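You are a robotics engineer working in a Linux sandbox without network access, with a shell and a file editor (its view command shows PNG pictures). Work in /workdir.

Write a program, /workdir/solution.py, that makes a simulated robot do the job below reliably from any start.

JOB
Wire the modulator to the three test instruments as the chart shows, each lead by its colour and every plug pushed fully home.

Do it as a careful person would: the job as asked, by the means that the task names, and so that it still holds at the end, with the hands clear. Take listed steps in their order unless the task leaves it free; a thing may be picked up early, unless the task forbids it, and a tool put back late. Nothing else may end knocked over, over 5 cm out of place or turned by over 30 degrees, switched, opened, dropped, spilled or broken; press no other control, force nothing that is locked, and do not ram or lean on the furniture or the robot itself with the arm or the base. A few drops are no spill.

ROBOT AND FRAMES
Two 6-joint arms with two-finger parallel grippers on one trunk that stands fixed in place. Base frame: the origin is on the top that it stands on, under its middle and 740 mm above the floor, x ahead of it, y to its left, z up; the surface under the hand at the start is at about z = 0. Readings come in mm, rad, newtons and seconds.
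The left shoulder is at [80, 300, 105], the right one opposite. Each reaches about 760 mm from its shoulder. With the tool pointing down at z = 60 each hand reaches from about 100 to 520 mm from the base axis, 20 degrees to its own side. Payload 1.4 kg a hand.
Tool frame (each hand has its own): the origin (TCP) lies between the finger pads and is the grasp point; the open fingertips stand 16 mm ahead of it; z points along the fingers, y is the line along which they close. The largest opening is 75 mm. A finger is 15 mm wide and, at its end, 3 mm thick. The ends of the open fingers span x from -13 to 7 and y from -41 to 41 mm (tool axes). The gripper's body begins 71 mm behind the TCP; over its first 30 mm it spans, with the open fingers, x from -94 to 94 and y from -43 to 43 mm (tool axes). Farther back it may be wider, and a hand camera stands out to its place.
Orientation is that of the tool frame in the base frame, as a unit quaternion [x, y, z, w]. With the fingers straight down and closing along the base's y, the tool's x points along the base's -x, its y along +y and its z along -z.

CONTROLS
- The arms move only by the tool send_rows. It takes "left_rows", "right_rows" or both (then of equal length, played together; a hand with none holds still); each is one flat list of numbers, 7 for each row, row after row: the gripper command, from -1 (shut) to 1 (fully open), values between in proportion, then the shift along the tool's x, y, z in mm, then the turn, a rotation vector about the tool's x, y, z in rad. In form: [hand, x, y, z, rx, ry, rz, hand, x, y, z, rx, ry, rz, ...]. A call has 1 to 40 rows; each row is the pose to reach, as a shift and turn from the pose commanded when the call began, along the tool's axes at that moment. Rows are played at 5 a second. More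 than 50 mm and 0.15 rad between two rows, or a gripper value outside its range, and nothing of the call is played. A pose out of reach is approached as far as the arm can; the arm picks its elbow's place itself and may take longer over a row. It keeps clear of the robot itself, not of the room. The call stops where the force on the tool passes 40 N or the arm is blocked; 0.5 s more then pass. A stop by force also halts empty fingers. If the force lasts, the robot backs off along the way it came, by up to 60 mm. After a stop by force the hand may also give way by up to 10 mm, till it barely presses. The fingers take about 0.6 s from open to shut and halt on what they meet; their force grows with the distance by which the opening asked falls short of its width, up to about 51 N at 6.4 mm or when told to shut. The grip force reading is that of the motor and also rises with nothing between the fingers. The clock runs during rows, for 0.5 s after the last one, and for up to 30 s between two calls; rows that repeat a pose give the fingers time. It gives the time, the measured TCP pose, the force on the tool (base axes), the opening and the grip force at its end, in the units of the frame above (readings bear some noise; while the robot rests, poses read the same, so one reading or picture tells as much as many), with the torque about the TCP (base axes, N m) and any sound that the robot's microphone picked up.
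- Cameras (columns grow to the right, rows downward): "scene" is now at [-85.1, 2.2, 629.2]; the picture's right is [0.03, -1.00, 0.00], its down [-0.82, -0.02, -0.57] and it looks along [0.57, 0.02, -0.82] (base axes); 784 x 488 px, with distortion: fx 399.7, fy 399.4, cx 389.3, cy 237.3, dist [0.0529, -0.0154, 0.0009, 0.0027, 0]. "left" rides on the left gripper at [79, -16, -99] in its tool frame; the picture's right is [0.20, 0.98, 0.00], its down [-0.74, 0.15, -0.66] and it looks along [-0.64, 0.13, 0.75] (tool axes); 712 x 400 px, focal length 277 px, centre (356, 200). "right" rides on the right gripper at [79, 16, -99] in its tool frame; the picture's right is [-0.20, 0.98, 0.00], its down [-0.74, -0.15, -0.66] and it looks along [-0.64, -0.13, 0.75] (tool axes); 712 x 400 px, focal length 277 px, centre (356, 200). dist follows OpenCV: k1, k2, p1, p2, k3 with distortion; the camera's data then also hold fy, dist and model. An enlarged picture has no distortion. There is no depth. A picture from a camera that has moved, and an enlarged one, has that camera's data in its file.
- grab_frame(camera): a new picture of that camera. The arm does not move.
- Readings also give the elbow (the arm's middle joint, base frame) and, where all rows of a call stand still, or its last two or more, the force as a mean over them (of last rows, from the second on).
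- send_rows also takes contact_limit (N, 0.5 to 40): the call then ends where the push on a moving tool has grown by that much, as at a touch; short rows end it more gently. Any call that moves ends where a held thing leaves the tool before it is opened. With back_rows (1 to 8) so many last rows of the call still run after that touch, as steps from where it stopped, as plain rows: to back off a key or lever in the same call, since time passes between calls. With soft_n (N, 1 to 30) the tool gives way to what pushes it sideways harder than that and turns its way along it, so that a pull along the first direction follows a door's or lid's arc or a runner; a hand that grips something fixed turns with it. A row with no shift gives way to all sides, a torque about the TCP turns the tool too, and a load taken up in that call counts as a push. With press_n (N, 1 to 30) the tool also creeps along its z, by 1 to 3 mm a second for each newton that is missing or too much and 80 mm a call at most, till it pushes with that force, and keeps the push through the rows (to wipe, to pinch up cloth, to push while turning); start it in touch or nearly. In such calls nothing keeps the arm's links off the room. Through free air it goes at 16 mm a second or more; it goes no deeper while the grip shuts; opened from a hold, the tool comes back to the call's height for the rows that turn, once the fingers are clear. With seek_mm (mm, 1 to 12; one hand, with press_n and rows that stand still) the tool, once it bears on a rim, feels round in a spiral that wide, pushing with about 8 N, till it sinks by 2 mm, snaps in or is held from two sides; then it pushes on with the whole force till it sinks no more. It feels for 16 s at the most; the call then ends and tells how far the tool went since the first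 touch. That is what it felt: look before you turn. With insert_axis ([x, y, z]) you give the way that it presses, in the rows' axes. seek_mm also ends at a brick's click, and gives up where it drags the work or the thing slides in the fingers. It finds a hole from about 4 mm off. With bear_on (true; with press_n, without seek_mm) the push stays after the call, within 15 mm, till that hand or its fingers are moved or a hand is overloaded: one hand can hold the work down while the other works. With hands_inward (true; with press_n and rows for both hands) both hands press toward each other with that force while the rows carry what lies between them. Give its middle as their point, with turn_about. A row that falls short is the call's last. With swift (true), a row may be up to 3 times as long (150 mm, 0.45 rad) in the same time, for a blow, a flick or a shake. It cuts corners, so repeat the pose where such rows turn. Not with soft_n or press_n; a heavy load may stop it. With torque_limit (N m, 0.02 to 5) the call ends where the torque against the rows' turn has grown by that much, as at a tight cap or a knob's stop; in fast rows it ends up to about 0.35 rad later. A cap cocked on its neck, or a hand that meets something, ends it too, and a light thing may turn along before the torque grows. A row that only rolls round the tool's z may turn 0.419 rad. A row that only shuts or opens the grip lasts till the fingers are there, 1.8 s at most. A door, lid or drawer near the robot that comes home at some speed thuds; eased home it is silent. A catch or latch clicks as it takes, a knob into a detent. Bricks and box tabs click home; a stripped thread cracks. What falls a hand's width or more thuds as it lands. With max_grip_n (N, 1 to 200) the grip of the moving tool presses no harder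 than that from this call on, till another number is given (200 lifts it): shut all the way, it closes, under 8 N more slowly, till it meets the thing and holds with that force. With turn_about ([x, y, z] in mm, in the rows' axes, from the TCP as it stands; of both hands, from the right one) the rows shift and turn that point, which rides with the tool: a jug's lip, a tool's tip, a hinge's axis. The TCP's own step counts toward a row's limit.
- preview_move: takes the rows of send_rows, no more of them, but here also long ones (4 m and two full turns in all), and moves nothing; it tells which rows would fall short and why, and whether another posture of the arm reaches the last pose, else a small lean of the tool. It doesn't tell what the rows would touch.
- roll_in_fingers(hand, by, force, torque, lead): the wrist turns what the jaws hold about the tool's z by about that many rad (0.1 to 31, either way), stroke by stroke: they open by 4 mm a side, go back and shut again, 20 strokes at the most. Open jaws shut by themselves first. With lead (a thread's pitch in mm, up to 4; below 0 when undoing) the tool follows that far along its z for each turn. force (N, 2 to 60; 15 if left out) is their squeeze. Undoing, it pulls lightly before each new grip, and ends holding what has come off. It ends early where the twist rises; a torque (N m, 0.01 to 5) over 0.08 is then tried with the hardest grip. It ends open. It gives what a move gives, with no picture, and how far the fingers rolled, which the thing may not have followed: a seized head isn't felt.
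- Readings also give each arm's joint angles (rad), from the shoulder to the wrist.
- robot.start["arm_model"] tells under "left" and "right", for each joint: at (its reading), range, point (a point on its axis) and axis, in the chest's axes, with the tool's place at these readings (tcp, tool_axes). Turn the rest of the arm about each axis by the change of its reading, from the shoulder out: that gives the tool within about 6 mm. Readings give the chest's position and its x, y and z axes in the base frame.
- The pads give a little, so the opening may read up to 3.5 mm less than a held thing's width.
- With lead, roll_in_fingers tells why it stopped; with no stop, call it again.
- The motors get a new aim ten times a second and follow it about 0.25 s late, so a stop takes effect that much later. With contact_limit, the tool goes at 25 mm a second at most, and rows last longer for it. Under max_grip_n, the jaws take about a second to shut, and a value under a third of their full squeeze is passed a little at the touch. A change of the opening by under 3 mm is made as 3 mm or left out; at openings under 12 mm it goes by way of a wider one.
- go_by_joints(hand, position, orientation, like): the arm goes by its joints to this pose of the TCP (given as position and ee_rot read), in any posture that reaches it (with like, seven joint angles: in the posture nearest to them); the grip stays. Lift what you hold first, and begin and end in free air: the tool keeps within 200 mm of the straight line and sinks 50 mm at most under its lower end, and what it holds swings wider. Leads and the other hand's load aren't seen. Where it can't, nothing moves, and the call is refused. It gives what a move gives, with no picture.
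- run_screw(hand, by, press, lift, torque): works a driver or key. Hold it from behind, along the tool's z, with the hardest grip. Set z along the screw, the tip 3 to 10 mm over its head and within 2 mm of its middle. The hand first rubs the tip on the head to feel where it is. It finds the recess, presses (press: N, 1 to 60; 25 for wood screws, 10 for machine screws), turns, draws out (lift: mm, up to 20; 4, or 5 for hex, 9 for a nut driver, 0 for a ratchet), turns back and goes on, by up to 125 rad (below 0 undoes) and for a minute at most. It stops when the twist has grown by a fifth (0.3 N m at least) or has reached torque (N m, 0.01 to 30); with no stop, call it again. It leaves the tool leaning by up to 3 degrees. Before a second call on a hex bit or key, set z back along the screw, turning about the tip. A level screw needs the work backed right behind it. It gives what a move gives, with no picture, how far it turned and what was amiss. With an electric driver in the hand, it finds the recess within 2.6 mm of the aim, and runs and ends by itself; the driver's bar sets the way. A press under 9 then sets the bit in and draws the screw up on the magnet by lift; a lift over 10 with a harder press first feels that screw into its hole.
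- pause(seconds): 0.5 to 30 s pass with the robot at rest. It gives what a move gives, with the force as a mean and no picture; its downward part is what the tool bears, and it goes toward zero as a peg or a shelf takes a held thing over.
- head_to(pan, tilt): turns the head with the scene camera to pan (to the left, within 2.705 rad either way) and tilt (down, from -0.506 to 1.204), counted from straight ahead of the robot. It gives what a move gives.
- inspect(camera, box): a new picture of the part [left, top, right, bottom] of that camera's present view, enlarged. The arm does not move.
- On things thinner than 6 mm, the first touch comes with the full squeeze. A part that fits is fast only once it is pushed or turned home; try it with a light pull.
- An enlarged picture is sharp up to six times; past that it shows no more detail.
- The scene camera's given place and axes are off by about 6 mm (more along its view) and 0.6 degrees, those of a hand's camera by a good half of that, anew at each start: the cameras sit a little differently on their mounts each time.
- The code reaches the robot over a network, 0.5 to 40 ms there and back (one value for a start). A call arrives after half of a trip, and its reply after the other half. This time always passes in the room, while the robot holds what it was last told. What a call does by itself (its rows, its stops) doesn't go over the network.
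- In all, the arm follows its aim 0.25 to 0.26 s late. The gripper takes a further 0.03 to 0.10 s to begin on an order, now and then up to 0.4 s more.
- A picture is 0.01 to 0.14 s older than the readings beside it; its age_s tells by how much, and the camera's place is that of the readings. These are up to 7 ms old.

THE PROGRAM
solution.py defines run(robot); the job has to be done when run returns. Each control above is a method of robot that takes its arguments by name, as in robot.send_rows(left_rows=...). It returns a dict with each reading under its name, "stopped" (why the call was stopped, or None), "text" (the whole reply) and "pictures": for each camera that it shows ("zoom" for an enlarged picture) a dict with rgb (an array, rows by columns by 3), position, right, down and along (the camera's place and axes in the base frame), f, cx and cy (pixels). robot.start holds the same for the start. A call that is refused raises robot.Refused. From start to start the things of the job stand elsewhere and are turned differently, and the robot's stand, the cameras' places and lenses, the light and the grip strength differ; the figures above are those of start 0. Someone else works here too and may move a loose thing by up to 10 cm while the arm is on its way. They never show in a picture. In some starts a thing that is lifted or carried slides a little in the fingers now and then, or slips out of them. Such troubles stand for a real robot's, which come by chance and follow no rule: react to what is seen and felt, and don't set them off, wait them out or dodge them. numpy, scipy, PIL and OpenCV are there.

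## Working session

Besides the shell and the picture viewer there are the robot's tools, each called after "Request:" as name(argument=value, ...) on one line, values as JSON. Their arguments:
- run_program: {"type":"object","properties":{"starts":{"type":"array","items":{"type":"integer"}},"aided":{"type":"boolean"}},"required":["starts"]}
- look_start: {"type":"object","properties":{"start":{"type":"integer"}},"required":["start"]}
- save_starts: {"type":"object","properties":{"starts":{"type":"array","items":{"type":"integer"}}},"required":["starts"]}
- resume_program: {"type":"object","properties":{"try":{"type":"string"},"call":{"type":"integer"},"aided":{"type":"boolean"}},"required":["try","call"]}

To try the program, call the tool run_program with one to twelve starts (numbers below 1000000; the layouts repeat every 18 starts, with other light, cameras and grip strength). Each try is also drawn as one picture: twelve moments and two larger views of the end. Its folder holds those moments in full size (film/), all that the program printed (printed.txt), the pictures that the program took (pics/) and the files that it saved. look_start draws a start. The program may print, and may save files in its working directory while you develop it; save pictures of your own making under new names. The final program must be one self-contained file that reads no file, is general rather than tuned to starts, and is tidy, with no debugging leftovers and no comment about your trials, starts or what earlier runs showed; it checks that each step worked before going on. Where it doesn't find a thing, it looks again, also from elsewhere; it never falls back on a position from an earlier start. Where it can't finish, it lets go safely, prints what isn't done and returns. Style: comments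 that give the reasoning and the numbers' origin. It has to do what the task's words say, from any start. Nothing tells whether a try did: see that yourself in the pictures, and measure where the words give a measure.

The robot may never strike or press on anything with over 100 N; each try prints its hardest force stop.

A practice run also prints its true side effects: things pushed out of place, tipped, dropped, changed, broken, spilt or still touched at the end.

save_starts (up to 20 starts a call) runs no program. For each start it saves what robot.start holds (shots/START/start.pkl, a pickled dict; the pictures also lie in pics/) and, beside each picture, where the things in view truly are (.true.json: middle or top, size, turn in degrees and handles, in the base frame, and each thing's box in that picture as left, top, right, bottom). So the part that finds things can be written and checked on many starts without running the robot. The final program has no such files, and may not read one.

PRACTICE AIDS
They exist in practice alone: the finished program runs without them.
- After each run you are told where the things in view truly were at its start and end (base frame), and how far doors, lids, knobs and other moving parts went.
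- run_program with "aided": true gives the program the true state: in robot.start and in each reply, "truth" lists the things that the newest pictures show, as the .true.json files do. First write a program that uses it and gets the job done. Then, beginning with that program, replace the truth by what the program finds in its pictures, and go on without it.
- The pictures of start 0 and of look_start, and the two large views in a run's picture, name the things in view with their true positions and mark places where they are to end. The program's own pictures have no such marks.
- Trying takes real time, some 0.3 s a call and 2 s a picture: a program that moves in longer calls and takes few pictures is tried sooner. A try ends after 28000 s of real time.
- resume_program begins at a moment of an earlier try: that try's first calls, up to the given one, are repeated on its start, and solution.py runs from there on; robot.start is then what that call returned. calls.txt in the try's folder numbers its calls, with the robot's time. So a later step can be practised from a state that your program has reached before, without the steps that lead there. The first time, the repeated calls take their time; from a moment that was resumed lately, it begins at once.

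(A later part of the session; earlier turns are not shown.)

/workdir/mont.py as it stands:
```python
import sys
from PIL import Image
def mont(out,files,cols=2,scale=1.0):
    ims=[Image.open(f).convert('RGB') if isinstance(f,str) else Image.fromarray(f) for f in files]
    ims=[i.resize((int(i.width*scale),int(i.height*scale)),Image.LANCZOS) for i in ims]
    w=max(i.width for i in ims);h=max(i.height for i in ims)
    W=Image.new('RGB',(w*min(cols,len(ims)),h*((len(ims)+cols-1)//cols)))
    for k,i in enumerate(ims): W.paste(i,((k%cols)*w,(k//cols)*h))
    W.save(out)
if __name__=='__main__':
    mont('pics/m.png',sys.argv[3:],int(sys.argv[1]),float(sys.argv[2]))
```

View /workdir/pics/m.png

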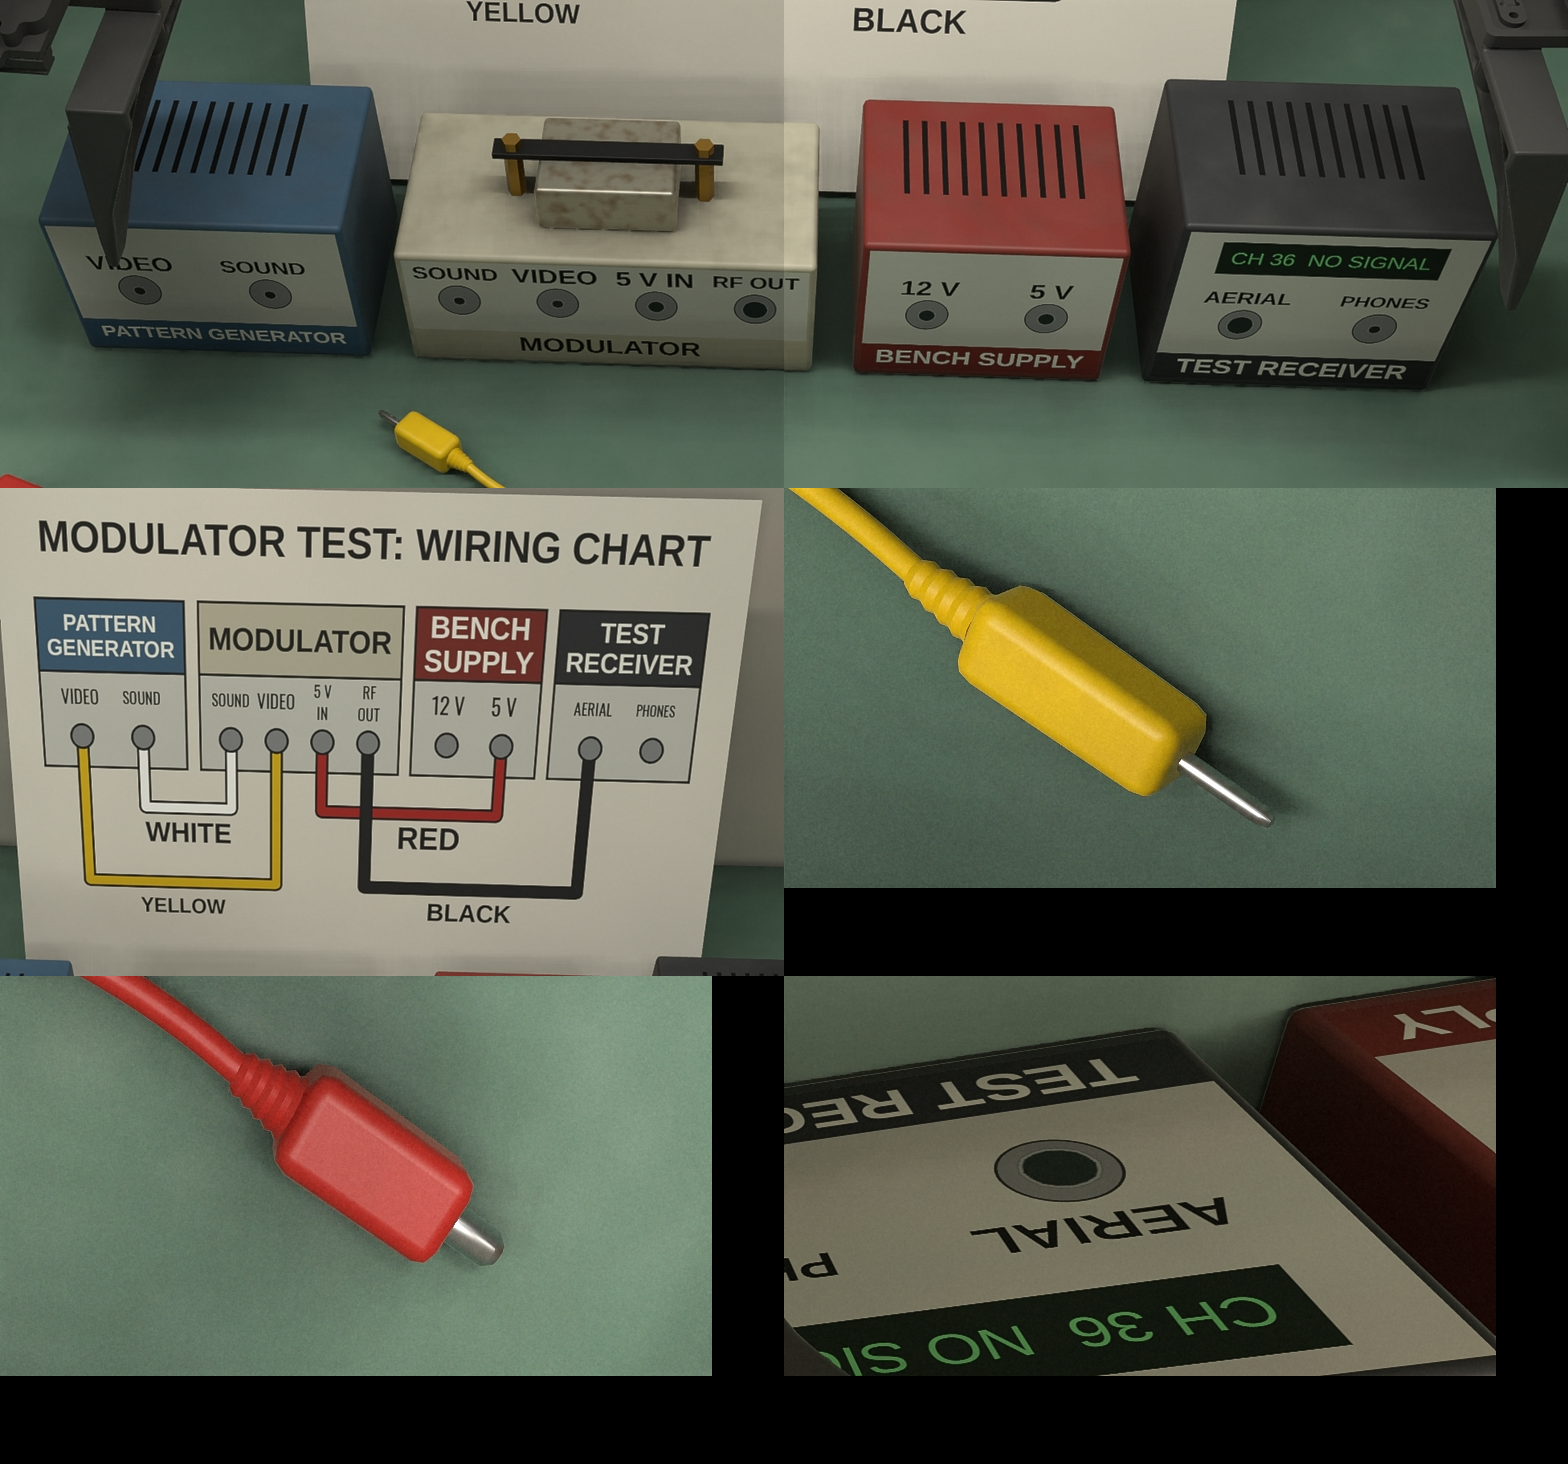

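```bash
cd /workdir; cat > solution.py <<'E'
import numpy as np, time, pickle, os
from scipy.spatial.transform import Rotation as Rot
DOWN=np.diag([-1.,1,-1])
class A:
    def __init__(s,robot): s.r=robot; s.last=robot.start; s.g={'left':1,'right':1}
    def pose(s,h): return np.array(s.last[h+'_position']),Rot.from_quat(s.last[h+'_ee_rot']).as_matrix()
    def move(s,h,p,R,g=None,step=30,hold=1,**kw):
        p0,R0=s.pose(h)
        if g is not None: s.g[h]=g
        d=R0.T@(np.array(p)-p0); w=Rot.from_matrix(R0.T@R).as_rotvec()
        n=int(max(1,np.ceil(np.linalg.norm(d)/step),np.ceil(np.linalg.norm(w)/.14)))
        rows=[]
        for k in list(range(1,n+1))+[n]*hold: rows+=[s.g[h],*(d*k/n),*(w*k/n)]
        t=time.time()
        s.last=s.r.send_rows(**{h+'_rows':[float(x) for x in rows]},**kw)
        p1,R1=s.pose(h)
        print(h,np.round(p,1),'err',np.round(p1-p,1),np.round(np.degrees(Rot.from_matrix(R1@R.T).as_rotvec()),2),'F',s.last[h+'_contact_force'],s.last['stopped'],'pics',list(s.last.get('pictures',{})),'t',s.last['t'],round(time.time()-t,1))
def ori(yaw,pitch): return Rot.from_euler('ZY',[yaw,-pitch],degrees=True).as_matrix()@DOWN
def run(robot):
    print(os.getcwd())
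    a=A(robot)
    a.move('left',[380,200,130],ori(0,0))
    print(a.last['text'])
    for p,o,g in [([380,180,90],(0,0),1),([400,80,70],(0,0),0),([410,50,45],(0,0),-.6),([350,50,90],(0,20),-1),([410,50,45],(0,20),-.6)]:
        a.move('left',p,ori(*o),g)
        t=time.time();r=robot.grab_frame(camera='left');print(time.time()-t,list(r))
    for d in [1,1,1,1,-1,-1,-1,-1,-1,-1]:
        p,R=a.pose('left'); a.move('left',p+[0,d,0],R)
    for d in [1,1,1,1,-1,-1,-1,-1,-1,-1]:
        p,R=a.pose('left'); a.move('left',p+[0,0,d],R)
E
```

```text
(no output)
```

Request:
run_program(starts=[0])

```text
start 0: the program ran to its end; ended at 26 s after 31 calls; force stops 0; side effects: none; picture: runs/004_start0/film.png
truly, at the start (base frame, mm): yellow lead middle [322.0, -64.0, 3.0]; yellow plug middle [400.0, 158.0, 7.0], turned -34.0 degrees; yellow plug middle [280.0, -293.0, 7.0], turned -172.0 degrees; white lead middle [178.0, 93.0, 3.0]; white plug middle [249.0, 317.0, 7.0], turned -33.0 degrees; white plug middle [145.0, -140.0, 7.0], turned -173.0 degrees; red lead middle [326.0, 89.0, 3.0]; red plug middle [360.0, 318.0, 7.0], turned -22.0 degrees; red plug middle [361.0, -131.0, 7.0], turned -143.0 degrees; black lead middle [290.0, -24.0, 4.0]; black plug middle [280.0, 208.0, 7.0], turned -14.0 degrees; black plug middle [332.0, -255.0, 7.0], turned -159.0 degrees; reject tray middle [395.0, 465.0, 14.0], turned -90.0 degrees; capacitor holder middle [280.0, 500.0, 6.0], turned -90.0 degrees; red thumb nut middle [328.0, 592.0, 110.0], turned -90.0 degrees; spacer sleeve middle [328.0, 592.0, 85.0], turned -90.0 degrees
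truly, at the end (base frame, mm): yellow lead middle [322.0, -64.0, 3.0]; yellow plug middle [400.0, 158.0, 7.0], turned -34.0 degrees; yellow plug middle [280.0, -293.0, 7.0], turned -172.0 degrees; white lead middle [178.0, 93.0, 3.0]; white plug middle [249.0, 317.0, 7.0], turned -33.0 degrees; white plug middle [145.0, -140.0, 7.0], turned -173.0 degrees; red lead middle [326.0, 89.0, 3.0]; red plug middle [360.0, 318.0, 7.0], turned -22.0 degrees; red plug middle [361.0, -131.0, 7.0], turned -143.0 degrees; black lead middle [290.0, -24.0, 4.0]; black plug middle [280.0, 208.0, 7.0], turned -14.0 degrees; black plug middle [332.0, -255.0, 7.0], turned -159.0 degrees; wiring chart middle [649.0, 20.0, 133.0], turned -90.0 degrees; reject tray middle [395.0, 465.0, 14.0], turned -90.0 degrees
pics [] t 5.3 1.5
1.3482582569122314 ['stopped', 'text', 'taken', 'pictures']
left [350  50  90] err [-0.1 -4.6 -6.6] [-0.92  0.08 -0.74] F [1.8, -1.5, -0.2] None pics [] t 6.7 1.6
0.8050663471221924 ['stopped', 'text', 'taken', 'pictures']
left [410  50  45] err [0.5 1.4 1.9] [ 0.03 -0.39  0.47] F [-1.5, 1.4, 0.5] None pics [] t 8.0 1.4
0.7307019233703613 ['stopped', 'text', 'taken', 'pictures']
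left [410.5  52.4  46.9] err [ 0.4 -0.1  0.1] [0.09 0.   0.13] F [-2.3, 0.9, -0.5] None pics [] t 9.0 1.0
left [410.9  53.3  47. ] err [ 0.6  0.3 -0.6] [0. 0. 0.] F [1.0, -1.4, 1.0] None pics [] t 9.9 1.0
left [411.5  54.6  46.4] err [-0.4 -0.3 -0.9] [0.09 0.11 0.13] F [2.0, -2.0, 0.9] None pics [] t 10.8 0.9
left [411.1  55.3  45.5] err [-0.2  0.2  0. ] [0.11 0.11 0.02] F [3.0, -2.0, 0.2] None pics [] t 11.7 1.7
left [410.9  54.5  45.5] err [ 0.1  1.  -0.1] [0. 0. 0.] F [-0.2, -1.4, -0.5] None pics [] t 12.6 1.1
left [411.   54.5  45.4] err [ 0.4 -0.7  1.1] [-0.18 -0.23 -0.27] F [-2.3, 1.2, 0.1] None pics [] t 13.5 1.1
left [411.4  52.8  46.5] err [ 0.1 -0.1  0.6] [-0.09 -0.11 -0.13] F [-3.6, 1.7, -0.7] None pics [] t 14.4 0.9
left [411.5  51.7  47.1] err [ 0.7 -0.8  0.5] [-0.11 -0.11 -0.02] F [-2.4, 2.7, -0.4] None pics [] t 15.4 1.1
left [412.2  49.9  47.6] err [-0.3  0.5  0. ] [0. 0. 0.] F [-3.3, 3.0, -1.6] None pics [] t 16.3 1.0
left [411.9  49.4  47.6] err [ 0.8 -0.5 -0.3] [ 0.02 -0.   -0.11] F [-3.3, 2.9, -0.8] None pics [] t 17.2 1.6
left [412.7  48.9  48.3] err [ 0.  -0.1 -0.9] [0. 0. 0.] F [-1.8, 2.3, -0.2] None pics [] t 18.1 1.0
left [412.7  48.8  48.4] err [-0.2  0.4 -0.9] [0.11 0.   0.02] F [-1.7, 1.7, -0.8] None pics [] t 19.0 1.0
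left [412.5  49.2  48.5] err [-0.1 -0.1  0.4] [0. 0. 0.] F [0.0, -0.3, -0.6] None pics [] t 19.9 1.0
left [412.4  49.1  49.9] err [-0.3 -0.4 -0.1] [-0.09  0.11 -0.13] F [-1.5, 1.2, -1.9] None pics [] t 20.9 0.9
left [412.1  48.7  48.8] err [0.2 0.5 0.7] [-0.02  0.    0.11] F [-1.4, -0.2, -0.4] None pics [] t 21.8 0.9
left [412.3  49.2  48.5] err [-0.5  0.3  0.1] [ 0.13  0.11 -0.09] F [1.5, -1.4, 1.1] None pics [] t 22.7 1.4
left [411.8  49.5  47.6] err [ 0.  -0.2  0.8] [0. 0. 0.] F [0.0, 0.2, 0.1] None pics [] t 23.6 1.1
left [411.8  49.3  47.4] err [0.5 0.3 0. ] [-0.02 -0.    0.11] F [-1.1, 1.5, 0.4] None pics [] t 24.5 1.1
left [412.3  49.6  46.4] err [-0.2 -0.3  0.3] [0. 0. 0.] F [0.6, -0.4, 0.8] None pics [] t 25.4 1.0
left [412.1  49.3  45.7] err [-0.1 -0.1  0.3] [0. 0. 0.] F [-0.4, 0.7, 0.8] None pics [] t 26.3 1.0
```

```bash
cd /workdir; head -28 runs/004_start0/printed.txt; ls runs/004_start0/pics runs/004_start0; python3 mont.py 2 1 runs/004_start0/pics/00[1-6]*left.png runs/004_start0/film/11*
```

```text
/workdir/runs/004_start0
left [380 200 130] err [1.9 0.2 2.3] [-0.23 -0.11 -0.23] F [-1.8, 1.2, 0.0] None pics [] t 1.6 1.8
t: 1.6
left_position: [381.9, 200.2, 132.3]
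left_ee_rot: [0.002, 1.0, -0.002, 0.001]
left_contact_force: [-1.8, 1.2, 0.0]
left_moment: [-0.04, -0.01, -0.04]
left_grip_width: 75.0
left_grasp_force: 0.2
left_joint angles: [0.265, 0.421, 0.0, 1.285, 1.433, 1.569, 0.264]
left_elbow: [183.0, 266.1, 346.0]
right_position: [398.9, -297.6, 130.9]
right_ee_rot: [0.004, 1.0, 0.003, 0.002]
right_contact_force: [-0.3, 0.8, -0.1]
right_moment: [0.0, 0.01, 0.02]
right_grip_width: 75.0
right_grasp_force: 0.1
right_joint angles: [0.003, 0.433, 0.0, 1.271, 1.433, 1.566, 0.01]
right_elbow: [191.1, -300.0, 344.9]
left joints allow a turn about the tool's z of: [2.443, -1.745]
chest position: [0.0, -0.1, 104.9]
chest axes: [[1.0, 0.0, 0.0], [0.0, 1.0, 0.0], [0.0, 0.0, 1.0]]
head pan, tilt: [0.03, 0.969]
left [380 180  90] err [-3.6  0.4  0.1] [-0.11  0.11 -0.11] F [-1.1, 0.4, 0.7] None pics [] t 2.7 1.2
0.9840118885040283 ['stopped', 'text', 'taken', 'pictures']
left [400  80  70] err [ 4.1 -0.7 -1. ] [-0.11  0.    0.11] F [-4.9, 3.0, -1.2] None pics [] t 4.2 1.8
0.917452335357666 ['stopped', 'text', 'taken', 'pictures']
left [410  50  45] err [-3.1  5.9  3. ] [1.38 0.34 0.69] F [-5.3, 5.5, 5.7] None pics [] t 5.3 1.5
runs/004_start0:
calls.txt
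film
film.png
pics
printed.txt
solution.py

runs/004_start0/pics:
000_left.json
000_left.png
000_right.json
000_right.png
000_scene.json
000_scene.png
003_left.json
003_left.png
005_left.json
005_left.png
008_left.json
008_left.png
010_left.json
010_left.png
012_left.json
012_left.png
```

View /workdir/pics/m.png

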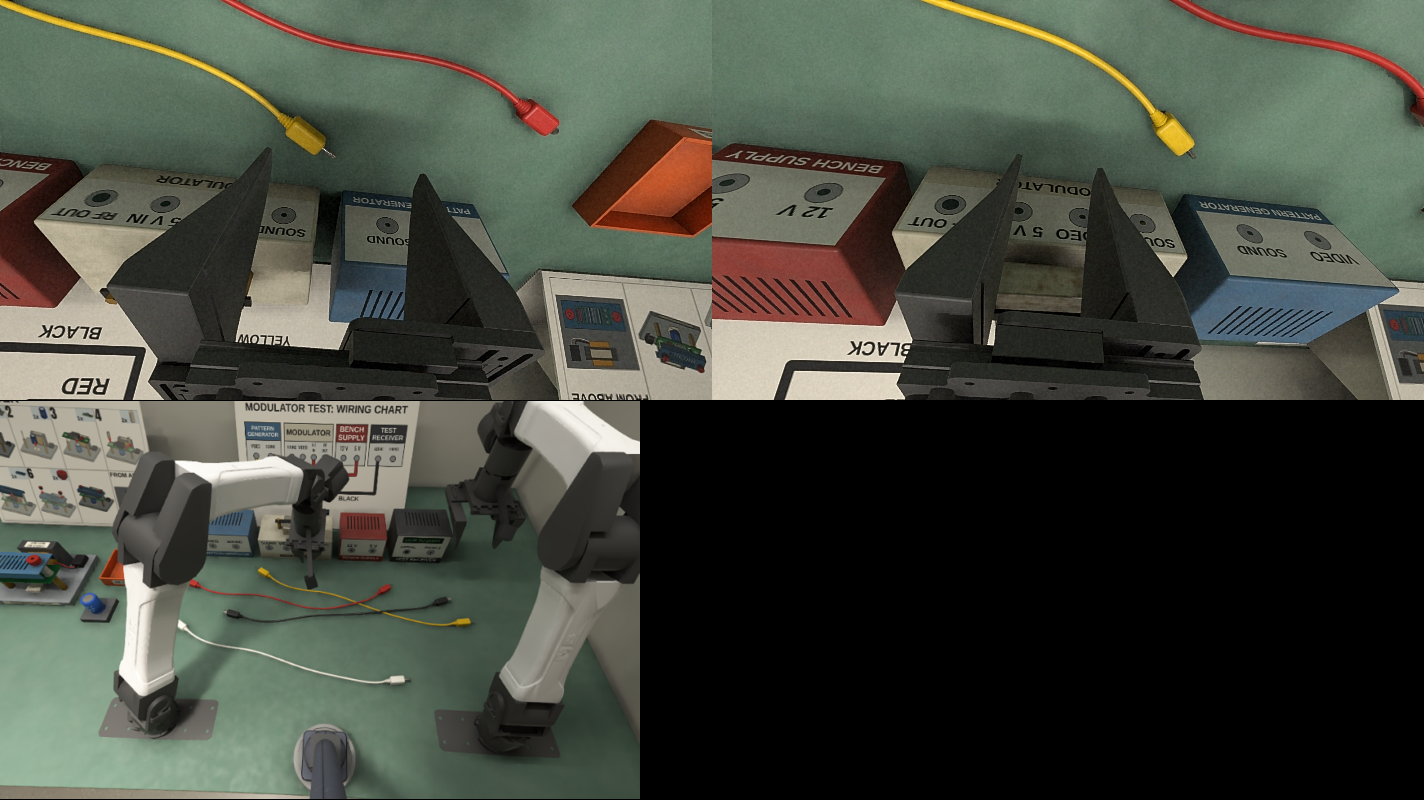

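```bash
cd /workdir; python3 mont.py 2 1 runs/004_start0/pics/0{08,10,12}*left.png runs/004_start0/film/03*
```

```text
(no output)
```

View /workdir/pics/m.png

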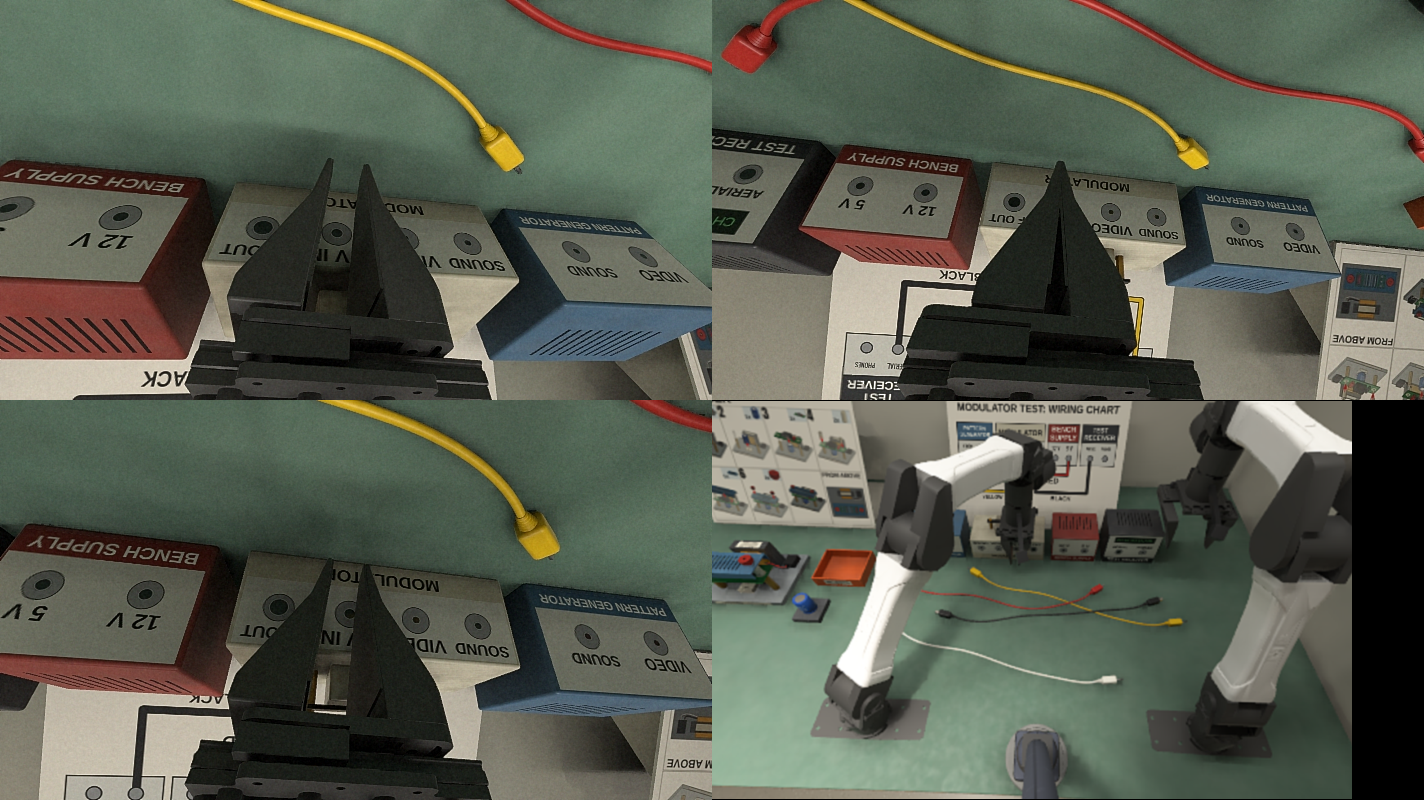

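```bash
cd /workdir; cat > dev.py <<'E'
import numpy as np, cv2, json, pickle, glob
from PIL import Image
from mont import mont
def load(png):
    c=json.load(open(png[:-4]+'.json'))
    for k in ('position','right','down','along'): c[k]=np.array(c[k],float)
    c['rgb']=np.array(Image.open(png).convert('RGB'))
    return c
def proj(c,P):
    d=np.asarray(P,float)-c['position']
    z=d@c['along'];x=d@c['right']/z;y=d@c['down']/z
    if 'dist' in c and c['dist'] is not None:
        k1,k2,p1,p2,k3=c['dist'];r=x*x+y*y;s=1+k1*r+k2*r*r+k3*r**3
        x,y=x*s+2*p1*x*y+p2*(r+2*x*x),y*s+p1*(r+2*y*y)+2*p2*x*y
    return np.stack([x*c['f']+c['cx'],y*c.get('fy',c['f'])+c['cy']],-1)
def front(c,X,y0,y1,z0=-10,z1=100,s=3,off=.5):
    y,z=np.meshgrid(np.arange(y0,y1,-1/s),np.arange(z1,z0,-1/s))
    uv=(proj(c,np.stack([0*y+X,y,z],-1))-off).astype(np.float32)
    return cv2.remap(c['rgb'],uv[...,0],uv[...,1],cv2.INTER_CUBIC)
def truth(i):
    T={}
    for c in ['scene','left','right']:
        for t in json.load(open(f'shots/{i}/pics/000_{c}.true.json'))['things']:
            T[(t['name'],tuple(t['centre']))]=t
    return list(T.values())
E
python3 -c "
from dev import *
ims=[]
for i in range(18):
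    c=load(f'shots/{i}/pics/000_scene.png')
    t=[t for t in truth(i) if 'tray' in t['name']][0]['centre']
    im=front(c,t[0]+65,t[1]-190,t[1]-730,s=1.4)
    im[140,::4]=(255,0,255)
    ims.append(im)
mont('pics/m.png',ims,2)
"
```

```text
(no output)
```

View /workdir/pics/m.png

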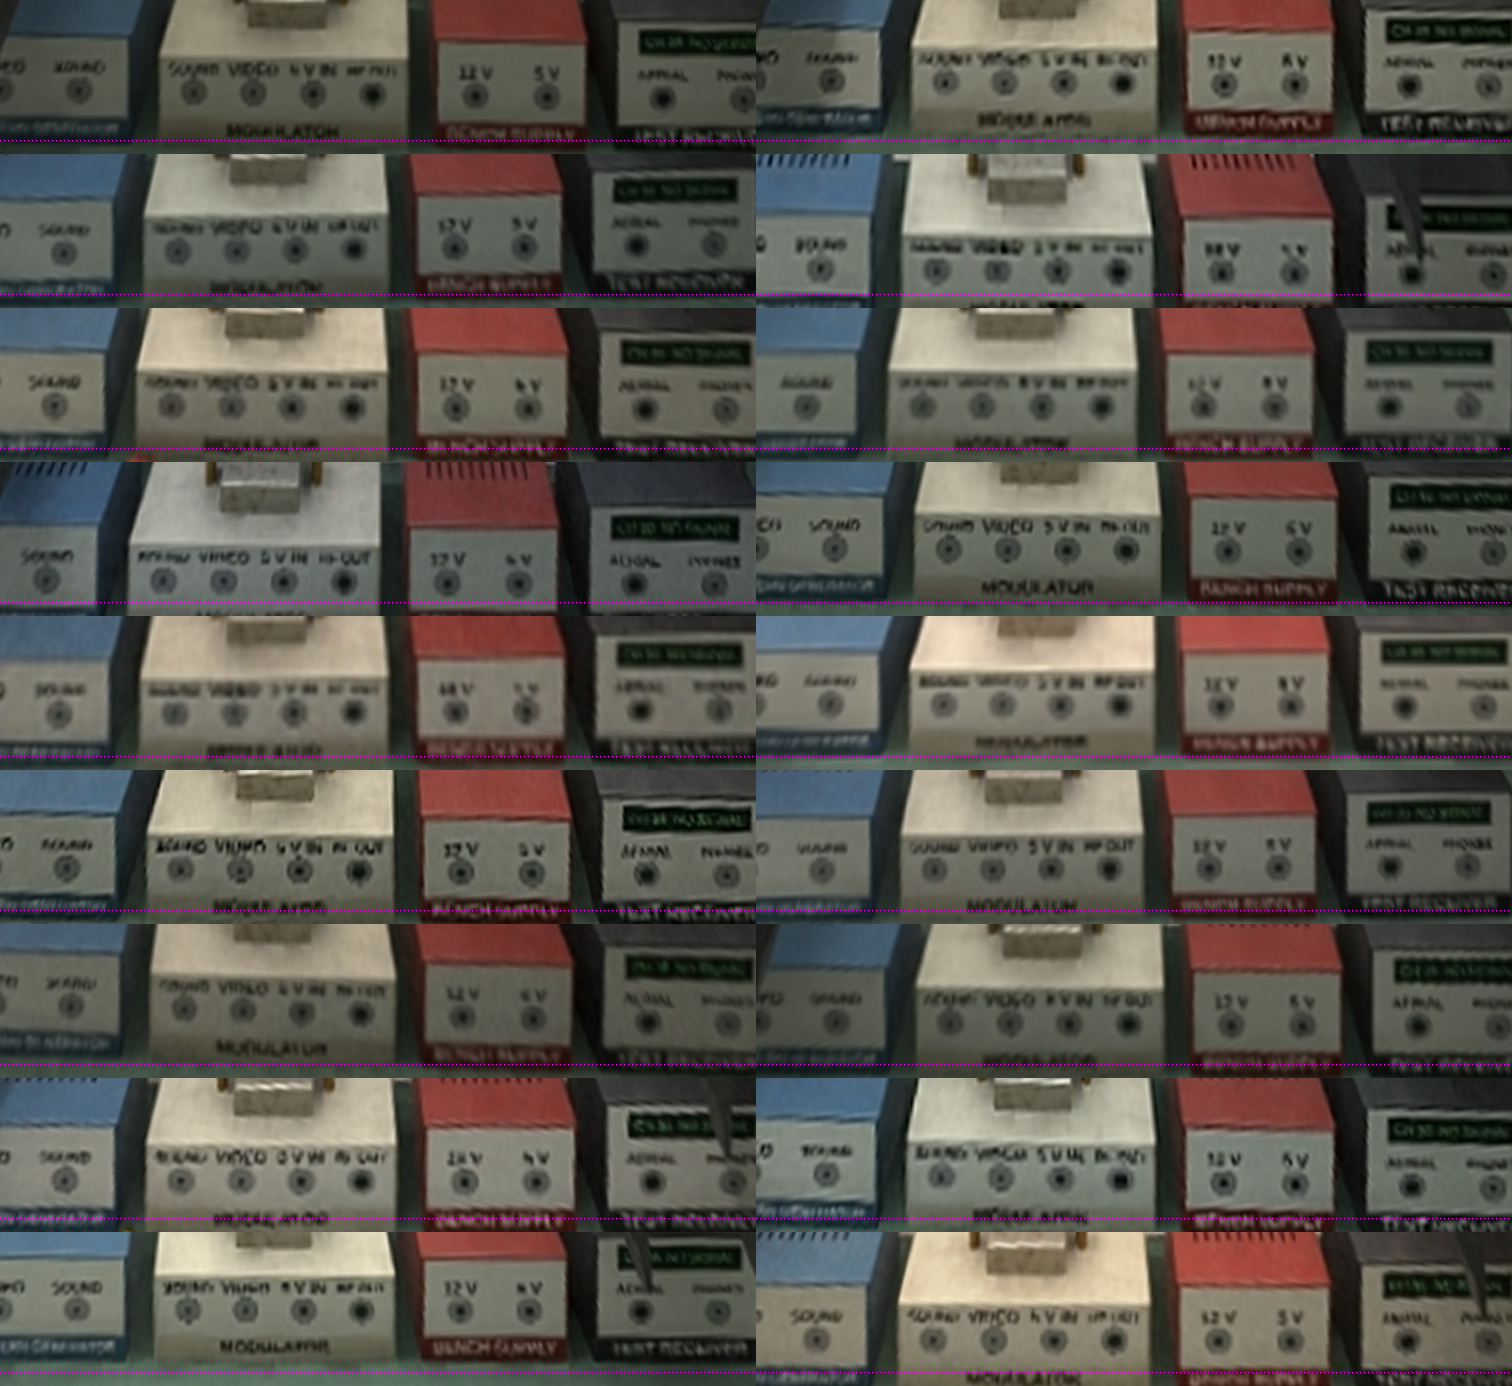

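```bash
cd /workdir; cat > solution.py <<'E'
import numpy as np, time, pickle, os
from scipy.spatial.transform import Rotation as Rot
DOWN=np.diag([-1.,1,-1])
class A:
    def __init__(s,robot): s.r=robot; s.last=robot.start; s.g={'left':1,'right':1}; s.log=[]
    def pose(s,h): return np.array(s.last[h+'_position']),Rot.from_quat(s.last[h+'_ee_rot']).as_matrix()
    def move(s,h,p,R,g=None,step=30,hold=1,**kw):
        p0,R0=s.pose(h)
        if g is not None: s.g[h]=g
        d=R0.T@(np.array(p)-p0); w=Rot.from_matrix(R0.T@R).as_rotvec()
        n=int(max(1,np.ceil(np.linalg.norm(d)/step),np.ceil(np.linalg.norm(w)/.14)))
        rows=[]
        for k in list(range(1,n+1))+[n]*hold: rows+=[s.g[h],*(d*k/n),*(w*k/n)]
        s.last=s.r.send_rows(**{h+'_rows':[float(x) for x in rows]},**kw)
        p1,R1=s.pose(h)
        print(h,np.round(p,1),'err',np.round(p1-p,1),np.round(np.degrees(Rot.from_matrix(R1@R.T).as_rotvec()),2),'F',s.last[h+'_contact_force'],s.last['stopped'])
    def pic(s,cam,tag,box=None):
        r=s.r.grab_frame(camera=cam) if box is None else s.r.inspect(camera=cam,box=box)
        s.log.append((tag,cam,{k:v for k,v in s.last.items() if k not in('pictures',)},list(r['pictures'].values())[0]))
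def ori(yaw,pitch): return Rot.from_euler('ZY',[yaw,-pitch],degrees=True).as_matrix()@DOWN
def run(robot):
    a=A(robot)
    t=[t for t in robot.start['truth'] if 'tray' in t['name']][0]['centre'] if isinstance(robot.start['truth'],list) else [t for t in robot.start['truth']['things'] if 'tray' in t['name']][0]['centre']
    X,Y=t[0]+65,t[1]-445
    for h,s in (('left',1),('right',-1)): a.move(h,[280,s*380,130],ori(0,0))
    c=robot.start['pictures']['scene']
    for y in (200,70,-70,-200):
        d=np.array([X,Y+y,35])-c['position'];u=c['cx']+c['f']*(d@c['right'])/(d@c['along']);v=c['cy']+c['f']*(d@c['down'])/(d@c['along'])
        a.pic('scene','scene',[int(u-65),int(v-40),int(u+65),int(v+40)])
    for h,s in (('left',1),('right',-1)):
        for g in (1,0,-.6,-1):
            a.move(h,[280,s*380,130],ori(0,0),g,hold=4)
            a.pic(h,'finger',[240,120,460,244])
        for p,o,g in [([-110,230,70],(0,30),1),([-110,130,70],(0,30),1),([-60,200,40],(0,0),1),([-60,100,40],(0,0),-.6),([-110,30,70],(0,30),1),([-60,0,40],(0,0),-.6),([-60,-60,40],(0,0),-.6),([-110,-80,70],(-20,30),1),([-150,0,120],(0,0),1),([-150,200,120],(30,10),1)]:
            a.move(h,[X+p[0],Y+s*p[1],p[2]],ori(s*o[0],o[1]),g,hold=3)
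            a.pic(h,'row')
        a.move(h,[280,s*380,130],ori(0,0))
    pickle.dump(a.log,open('log.pkl','wb'))
E
```

```text
(no output)
```

Request:
run_program(starts=[0,7,12], aided=true)

```text
start 0: the program ran to its end; ended at 59 s after 64 calls; force stops 2, the hardest at 40 N; side effects: none; picture: runs/005_start0/film.png
truly, at the start (base frame, mm): yellow lead middle [322.0, -64.0, 3.0]; yellow plug middle [400.0, 158.0, 7.0], turned -34.0 degrees; yellow plug middle [280.0, -293.0, 7.0], turned -172.0 degrees; white lead middle [178.0, 93.0, 3.0]; white plug middle [249.0, 317.0, 7.0], turned -33.0 degrees; white plug middle [145.0, -140.0, 7.0], turned -173.0 degrees; red lead middle [326.0, 89.0, 3.0]; red plug middle [360.0, 318.0, 7.0], turned -22.0 degrees; red plug middle [361.0, -131.0, 7.0], turned -143.0 degrees; black lead middle [290.0, -24.0, 4.0]; black plug middle [280.0, 208.0, 7.0], turned -14.0 degrees; black plug middle [332.0, -255.0, 7.0], turned -159.0 degrees; reject tray middle [395.0, 465.0, 14.0], turned -90.0 degrees; capacitor holder middle [280.0, 500.0, 6.0], turned -90.0 degrees; red thumb nut middle [328.0, 592.0, 110.0], turned -90.0 degrees; spacer sleeve middle [328.0, 592.0, 85.0], turned -90.0 degrees
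truly, at the end (base frame, mm): yellow lead middle [322.0, -64.0, 3.0]; yellow plug middle [400.0, 158.0, 7.0], turned -34.0 degrees; yellow plug middle [280.0, -293.0, 7.0], turned -172.0 degrees; white lead middle [178.0, 93.0, 3.0]; white plug middle [249.0, 317.0, 7.0], turned -33.0 degrees; white plug middle [145.0, -140.0, 7.0], turned -173.0 degrees; red lead middle [326.0, 89.0, 3.0]; red plug middle [360.0, 318.0, 7.0], turned -22.0 degrees; red plug middle [361.0, -131.0, 7.0], turned -143.0 degrees; black lead middle [290.0, -24.0, 4.0]; black plug middle [280.0, 208.0, 7.0], turned -14.0 degrees; black plug middle [332.0, -255.0, 7.0], turned -159.0 degrees; new capacitor middle [280.0, 500.0, 29.0], turned -90.0 degrees; capacitor holder middle [280.0, 500.0, 6.0], turned -90.0 degrees; reject tray middle [395.0, 465.0, 14.0], turned -90.0 degrees; red thumb nut middle [328.0, 592.0, 110.0], turned -90.0 degrees
r [ 2.7 -0.2  1. ] [-0.17 -0.6   0.19] F [-2.5, 2.1, -2.1] None
left [400. 220.  40.] err [-3.5 -0.7  4.3] [0.23 0.46 0.69] F [-5.3, -1.7, 6.4] None
left [400. 120.  40.] err [-13.4  23.6   1.5] [5.51 2.64 1.72] F [-7.6, 12.7, 5.1] None
left [350.  50.  70.] err [  9.1 -15.9  -0.2] [-5.52 -2.44 -2.43] F [1.3, -2.8, 0.2] None
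left [400.  20.  40.] err [ 1.5 -0.5  2. ] [-0.11 -0.8   0.69] F [-4.5, 4.7, -0.4] None
left [400. -40.  40.] err [ 7.3 41.8  4. ] [ 4.24 -2.18  1.03] F [3.4, -0.6, 1.9] stopped in row 3 (left hand): the force on the tool passed its limit at 40 N (the readings are from after the stop); the commanded pose is now the measured one
left [350. -60.  70.] err [-4.1 -3.6  0.4] [-0.63  1.19 -0.01] F [2.3, -4.2, -0.2] None
left [310.  20. 120.] err [ 3.   0.9 -0.2] [ 0.   -0.92 -0.34] F [-1.9, 0.7, -1.4] None
left [310. 220. 120.] err [-3.5 -1.7 -0.5] [-0.32  0.88  0.26] F [2.6, -1.0, 1.7] None
left [280 380 130] err [1.5 3.3 0.5] [ 0.46 -0.69  0.46] F [-1.9, -1.4, -0.8] None
right [ 280 -380  130] err [-0.8  0.4  0.3] [ 0.    0.23 -0.11] F [-2.6, 1.1, -1.9] None
right [ 280 -380  130] err [ 0.2  0.  -0.1] [ 0.    0.   -0.11] F [0.0, 0.5, 0.9] None
right [ 280 -380  130] err [ 0.6 -0.3  0. ] [-0.11 -0.23  0.  ] F [2.1, -0.8, 0.6] None
right [ 280 -380  130] err [ 0.1 -0.6  0. ] [-0.11 -0.23 -0.11] F [1.1, 0.1, 0.1] None
right [ 350. -210.   70.] err [-1.1  1.6  0.8] [0.41 0.57 0.7 ] F [-0.2, -0.7, 1.2] None
right [ 350. -110.   70.] err [ 1.  -0.3  1. ] [ 0.03 -0.6  -0.11] F [-2.5, -1.6, -2.2] None
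right [ 400. -180.   40.] err [-15.7   8.3  13.3] [ 1.26  2.52 -0.34] F [-10.0, 14.9, 24.8] None
right [400. -80.  40.] err [-18.5 -92.8  15.2] [-2.06  3.55 -1.38] F [-3.2, 1.1, 4.7] stopped in row 3 (right hand): the force on the tool passed its limit at 40 N (the readings are from after the stop); the commanded pose is now the measured one
right [350. -10.  70.] err [ 2.  -1.5 -6. ] [-0.64 -0.38  0.18] F [-1.5, -1.9, 0.6] None
right [400.  20.  40.] err [2.1 0.7 1.8] [ 0.34 -0.92 -0.46] F [3.2, 3.0, 5.7] None
right [400.  80.  40.] err [  2.9 -55.7   2.3] [ 0.46 -1.15 -0.23] F [-10.6, -9.7, 0.7] None
right [350. 100.  70.] err [-4.1 -1.2 -5.6] [-0.18  1.16 -0.08] F [1.0, 1.0, -0.5] None
right [310.  20. 120.] err [ 3.  -1.3  1.6] [ 0.11 -0.92  0.46] F [0.7, 0.7, 0.9] None
right [ 310. -180.  120.] err [-2.8  0.2  0.2] [ 0.05  0.71 -0.39] F [1.1, 1.1, 0.1] None
right [ 280 -380  130] err [ 1.7  1.1 -0.1] [-0.46 -0.46 -0.34] F [-2.7, 0.7, -1.3] None

start 7: the program ran to its end; ended at 63 s after 64 calls; force stops 4, the hardest at 226 N; side effects: none; picture: runs/005_start7/film.png
truly, at the start (base frame, mm): yellow lead middle [303.0, -104.0, 3.0]; yellow plug middle [343.0, 128.0, 7.0], turned -25.0 degrees; yellow plug middle [301.0, -339.0, 7.0], turned -165.0 degrees; white lead middle [160.0, -91.0, 4.0]; white plug middle [160.0, 143.0, 7.0], turned -18.0 degrees; white plug middle [195.0, -322.0, 7.0], turned -154.0 degrees; red lead middle [315.0, 74.0, 3.0]; red plug middle [360.0, 302.0, 7.0], turned -26.0 degrees; red plug middle [307.0, -159.0, 7.0], turned -166.0 degrees; black lead middle [168.0, 59.0, 3.0]; black plug middle [231.0, 280.0, 7.0], turned -29.0 degrees; black plug middle [136.0, -161.0, 7.0], turned -158.0 degrees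; reject tray middle [345.0, 415.0, 14.0], turned -90.0 degrees; red thumb nut middle [278.0, 542.0, 110.0], turned -90.0 degrees; spacer sleeve middle [278.0, 542.0, 85.0], turned -90.0 degrees; charger middle [310.0, 600.0, 56.0], turned -90.0 degrees
truly, at the end (base frame, mm): yellow lead middle [303.0, -104.0, 3.0]; yellow plug middle [343.0, 128.0, 7.0], turned -25.0 degrees; yellow plug middle [301.0, -339.0, 7.0], turned -165.0 degrees; white lead middle [160.0, -91.0, 4.0]; white plug middle [160.0, 143.0, 7.0], turned -18.0 degrees; white plug middle [195.0, -322.0, 7.0], turned -154.0 degrees; red lead middle [315.0, 74.0, 3.0]; red plug middle [360.0, 302.0, 7.0], turned -26.0 degrees; red plug middle [307.0, -159.0, 7.0], turned -166.0 degrees; black lead middle [168.0, 59.0, 3.0]; black plug middle [231.0, 280.0, 7.0], turned -29.0 degrees; black plug middle [136.0, -161.0, 7.0], turned -158.0 degrees; new capacitor middle [230.0, 450.0, 29.0], turned -90.0 degrees; reject tray middle [345.0, 415.0, 14.0], turned -90.0 degrees; capacitor holder middle [230.0, 450.0, 6.0], turned -90.0 degrees; red thumb nut middle [278.0, 542.0, 110.0], turned -90.0 degrees
.3, -0.2] None
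left [350. -30.  40.] err [-2.4  0.9  5.9] [-0.23 -0.11  0.57] F [-5.5, 2.8, 5.4] None
left [350. -90.  40.] err [ 4.9 29.   7.2] [-1.72 -0.11  1.03] F [-3.9, 4.5, -1.4] stopped in row 3 (left hand): the force on the tool passed its limit at 226 N (the readings are from after the stop); the commanded pose is now the measured one
left [ 300. -110.   70.] err [-0.8  2.2 -1.5] [ 0.31  0.15 -0.21] F [1.6, -2.8, -0.6] None
left [260. -30. 120.] err [ 0.9 -0.3  0.2] [ 0.   -0.57 -0.46] F [0.8, 1.2, 0.1] None
left [260. 170. 120.] err [-1.6  1.9 -1.4] [-0.21  0.44  0.25] F [2.2, -1.0, 1.3] None
left [280 380 130] err [-0.8 -0.9  3.9] [ 0.46 -0.46  0.23] F [-3.2, -0.6, -1.2] None
right [ 280 -380  130] err [-0.4  0.3  0.3] [0.   0.23 0.  ] F [-0.6, -0.2, 0.6] None
right [ 280 -380  130] err [-0.1  0.2 -0.6] [ 0.    0.   -0.11] F [2.2, -0.6, 1.3] None
right [ 280 -380  130] err [ 0.3 -0.1 -0.2] [-0.11 -0.23 -0.11] F [0.1, -0.2, -0.8] None
right [ 280 -380  130] err [ 0.2 -0.1 -0.1] [-0.11 -0.23  0.23] F [-2.3, -0.2, -1.1] None
right [ 300. -260.   70.] err [-1.1 -0.6  0.5] [0.3  0.45 0.2 ] F [1.4, 0.5, 0.4] None
right [ 300. -160.   70.] err [1.1 0.8 2.1] [ 0.19 -0.27  0.17] F [-1.2, 0.0, 0.0] None
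right [ 350. -230.   40.] err [-23.6  13.5  16. ] [ 2.18  2.63 -0.57] F [-4.4, 1.2, 2.2] stopped in row 6 (right hand): the force on the tool passed its limit at 43 N (the readings are from after the stop); the commanded pose is now the measured one
right [ 350. -130.   40.] err [-16.4 -31.5   7. ] [-7.11  2.52 -0.8 ] F [0.6, -0.9, 1.9] stopped in row 6 (right hand): the force on the tool passed its limit at 40 N (the readings are from after the stop); the commanded pose is now the measured one
right [300. -60.  70.] err [ 0.9  2.4 -1.3] [ 0.8  -0.16  0.1 ] F [1.6, 1.1, 0.9] None
right [350. -30.  40.] err [ 0.5 -1.2  4.3] [-0.34 -0.69 -0.34] F [-4.9, -4.3, 3.1] None
right [350.  30.  40.] err [ -4.4 -56.5  12.1] [-13.56   0.    -4.25] F [-0.2, -3.8, 4.2] stopped in row 6 (right hand): the force on the tool passed its limit at 40 N (the readings are from after the stop); the commanded pose is now the measured one
right [300.  50.  70.] err [-4.6  5.8  0.3] [1.85 1.63 0.12] F [0.0, -0.6, -0.1] None
right [260. -30. 120.] err [1.3 0.2 0.7] [-0.11 -0.46  0.46] F [1.7, 1.5, 0.9] None
right [ 260. -230.  120.] err [-1.5  1.3 -0.3] [ 0.29  0.3  -0.24] F [1.1, 1.0, 1.6] None
right [ 280 -380  130] err [ 1.4 -2.3  0.9] [-0.34 -0.34 -0.11] F [-2.5, 1.7, -1.8] None

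start 12: the program ran to its end; ended at 57 s after 64 calls; force stops 4, the hardest at 51 N; side effects: none; picture: runs/005_start12/film.png
truly, at the start (base frame, mm): yellow lead middle [263.0, -165.0, 3.0]; yellow plug middle [301.0, 67.0, 7.0], turned -25.0 degrees; yellow plug middle [262.0, -400.0, 7.0], turned -165.0 degrees; white lead middle [142.0, -189.0, 3.0]; white plug middle [112.0, 44.0, 7.0], turned -8.0 degrees; red lead middle [208.0, -2.0, 3.0]; red plug middle [178.0, 229.0, 7.0], turned -7.0 degrees; red plug middle [285.0, -221.0, 7.0], turned -142.0 degrees; black lead middle [133.0, -36.0, 3.0]; black plug middle [126.0, 196.0, 7.0], turned -14.0 degrees; black plug middle [177.0, -264.0, 7.0], turned -154.0 degrees; reject tray middle [295.0, 365.0, 14.0], turned -90.0 degrees; wiring chart middle [545.0, -94.0, 133.0], turned -90.0 degrees; red thumb nut middle [228.0, 492.0, 110.0], turned -90.0 degrees; spacer sleeve middle [228.0, 492.0, 85.0], turned -90.0 degrees; charger leaflet middle [534.0, 550.0, 133.0], turned -90.0 degrees
truly, at the end (base frame, mm): yellow lead middle [263.0, -165.0, 3.0]; yellow plug middle [301.0, 67.0, 7.0], turned -25.0 degrees; yellow plug middle [262.0, -400.0, 7.0], turned -165.0 degrees; white lead middle [142.0, -189.0, 3.0]; white plug middle [112.0, 44.0, 7.0], turned -8.0 degrees; white plug middle [210.0, -414.0, 7.0], turned -148.0 degrees; red lead middle [208.0, -2.0, 3.0]; red plug middle [178.0, 229.0, 7.0], turned -7.0 degrees; red plug middle [285.0, -221.0, 7.0], turned -142.0 degrees; black lead middle [133.0, -36.0, 3.0]; black plug middle [126.0, 196.0, 7.0], turned -14.0 degrees; black plug middle [177.0, -264.0, 7.0], turned -154.0 degrees; red thumb nut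 middle [228.0, 492.0, 110.0], turned -90.0 degrees; reject tray middle [295.0, 365.0, 14.0], turned -90.0 degrees; spacer sleeve middle [228.0, 492.0, 85.0], turned -90.0 degrees; new capacitor middle [180.0, 400.0, 29.0], turned -90.0 degrees
[-5.1 18.2  4.7] [4.36 0.69 1.03] F [-3.0, 11.8, 6.7] None
left [250. -50.  70.] err [  2.2 -15.1   1.8] [-4.18 -0.63 -1.24] F [-0.5, 2.8, -0.9] None
left [300. -80.  40.] err [ 1.1 -0.1  2.9] [-0.34 -0.69  0.69] F [-4.9, 4.9, 1.9] None
left [ 300. -140.   40.] err [ 2.4 39.8  4.9] [ 2.18 -0.69  0.34] F [-0.7, 2.9, 4.9] stopped in row 3 (left hand): the force on the tool passed its limit at 51 N (the readings are from after the stop); the commanded pose is now the measured one
left [ 250. -160.   70.] err [-4.3 -1.9 -2.5] [-0.06  0.98  0.39] F [0.7, -3.2, 0.8] None
left [210. -80. 120.] err [3.5 0.5 1.1] [-0.11 -0.46 -0.69] F [2.5, -5.1, 1.2] None
left [210. 120. 120.] err [-2.6 -1.3  0.2] [-0.27  0.31 -0.01] F [1.6, -1.8, 0.7] None
left [280 380 130] err [-0.5  3.3  1.1] [ 0.69 -0.46  0.69] F [-0.6, -1.1, 0.7] None
right [ 280 -380  130] err [-1.  -0.1 -0.4] [ 0.    0.11 -0.34] F [-2.9, 1.2, -1.0] None
right [ 280 -380  130] err [0.5 0.1 0.3] [-0.11 -0.11  0.  ] F [1.6, -0.8, 0.3] None
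right [ 280 -380  130] err [0.5 0.2 0.3] [-0.11 -0.11  0.11] F [1.3, 0.0, 1.3] None
right [ 280 -380  130] err [-0.1 -0.5  0. ] [-0.11  0.    0.11] F [2.5, -0.3, 1.0] None
right [ 250. -310.   70.] err [  5.7 -11.7   8. ] [0.35 4.82 0.45] F [-1.2, 0.4, -2.3] None
right [ 250. -210.   70.] err [   5.8 -111.8    7.8] [0.35 4.93 0.45] F [-1.9, -0.2, -1.4] None
right [ 300. -280.   40.] err [-14.8  -8.5  11.3] [-3.67  2.64 -1.72] F [-5.6, 0.2, 24.0] None
right [ 300. -180.   40.] err [-17.7 -93.6  16.2] [-2.64  3.1  -2.29] F [-4.2, 2.8, 8.7] stopped in row 2 (right hand): the force on the tool passed its limit at 40 N (the readings are from after the stop); the commanded pose is now the measured one
right [ 250. -110.   70.] err [ 0.4  0.  -3.1] [ 0.3  -0.13  0.2 ] F [-0.4, -0.7, 1.7] None
right [300. -80.  40.] err [-0.2 -0.8  5. ] [-0.23  0.11 -0.34] F [-5.3, -4.1, 6.6] None
right [300. -20.  40.] err [ -6.4 -47.7  10. ] [-12.28   0.11  -3.56] F [0.3, -22.5, 20.3] None
right [250.   0.  70.] err [ 43.2 -97.4 -13.5] [-21.52  18.14 -28.59] F [-2.4, -2.6, -1.0] stopped in row 3 (right hand): the force on the tool passed its limit at 47 N (the readings are from after the stop); the commanded pose is now the measured one
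right [210. -80. 120.] err [ 1.7  4.  -0.6] [ 1.26 -0.34 -0.34] F [2.2, 1.7, 1.0] None
right [ 210. -280.  120.] err [ 0.  -0.1 -1.7] [0.09 0.6  0.21] F [2.3, -0.2, 1.0] None
right [ 280 -380  130] err [ 1.1 -1.9  1.5] [-0.46 -0.11 -0.46] F [-2.5, 1.4, -1.7] None
```

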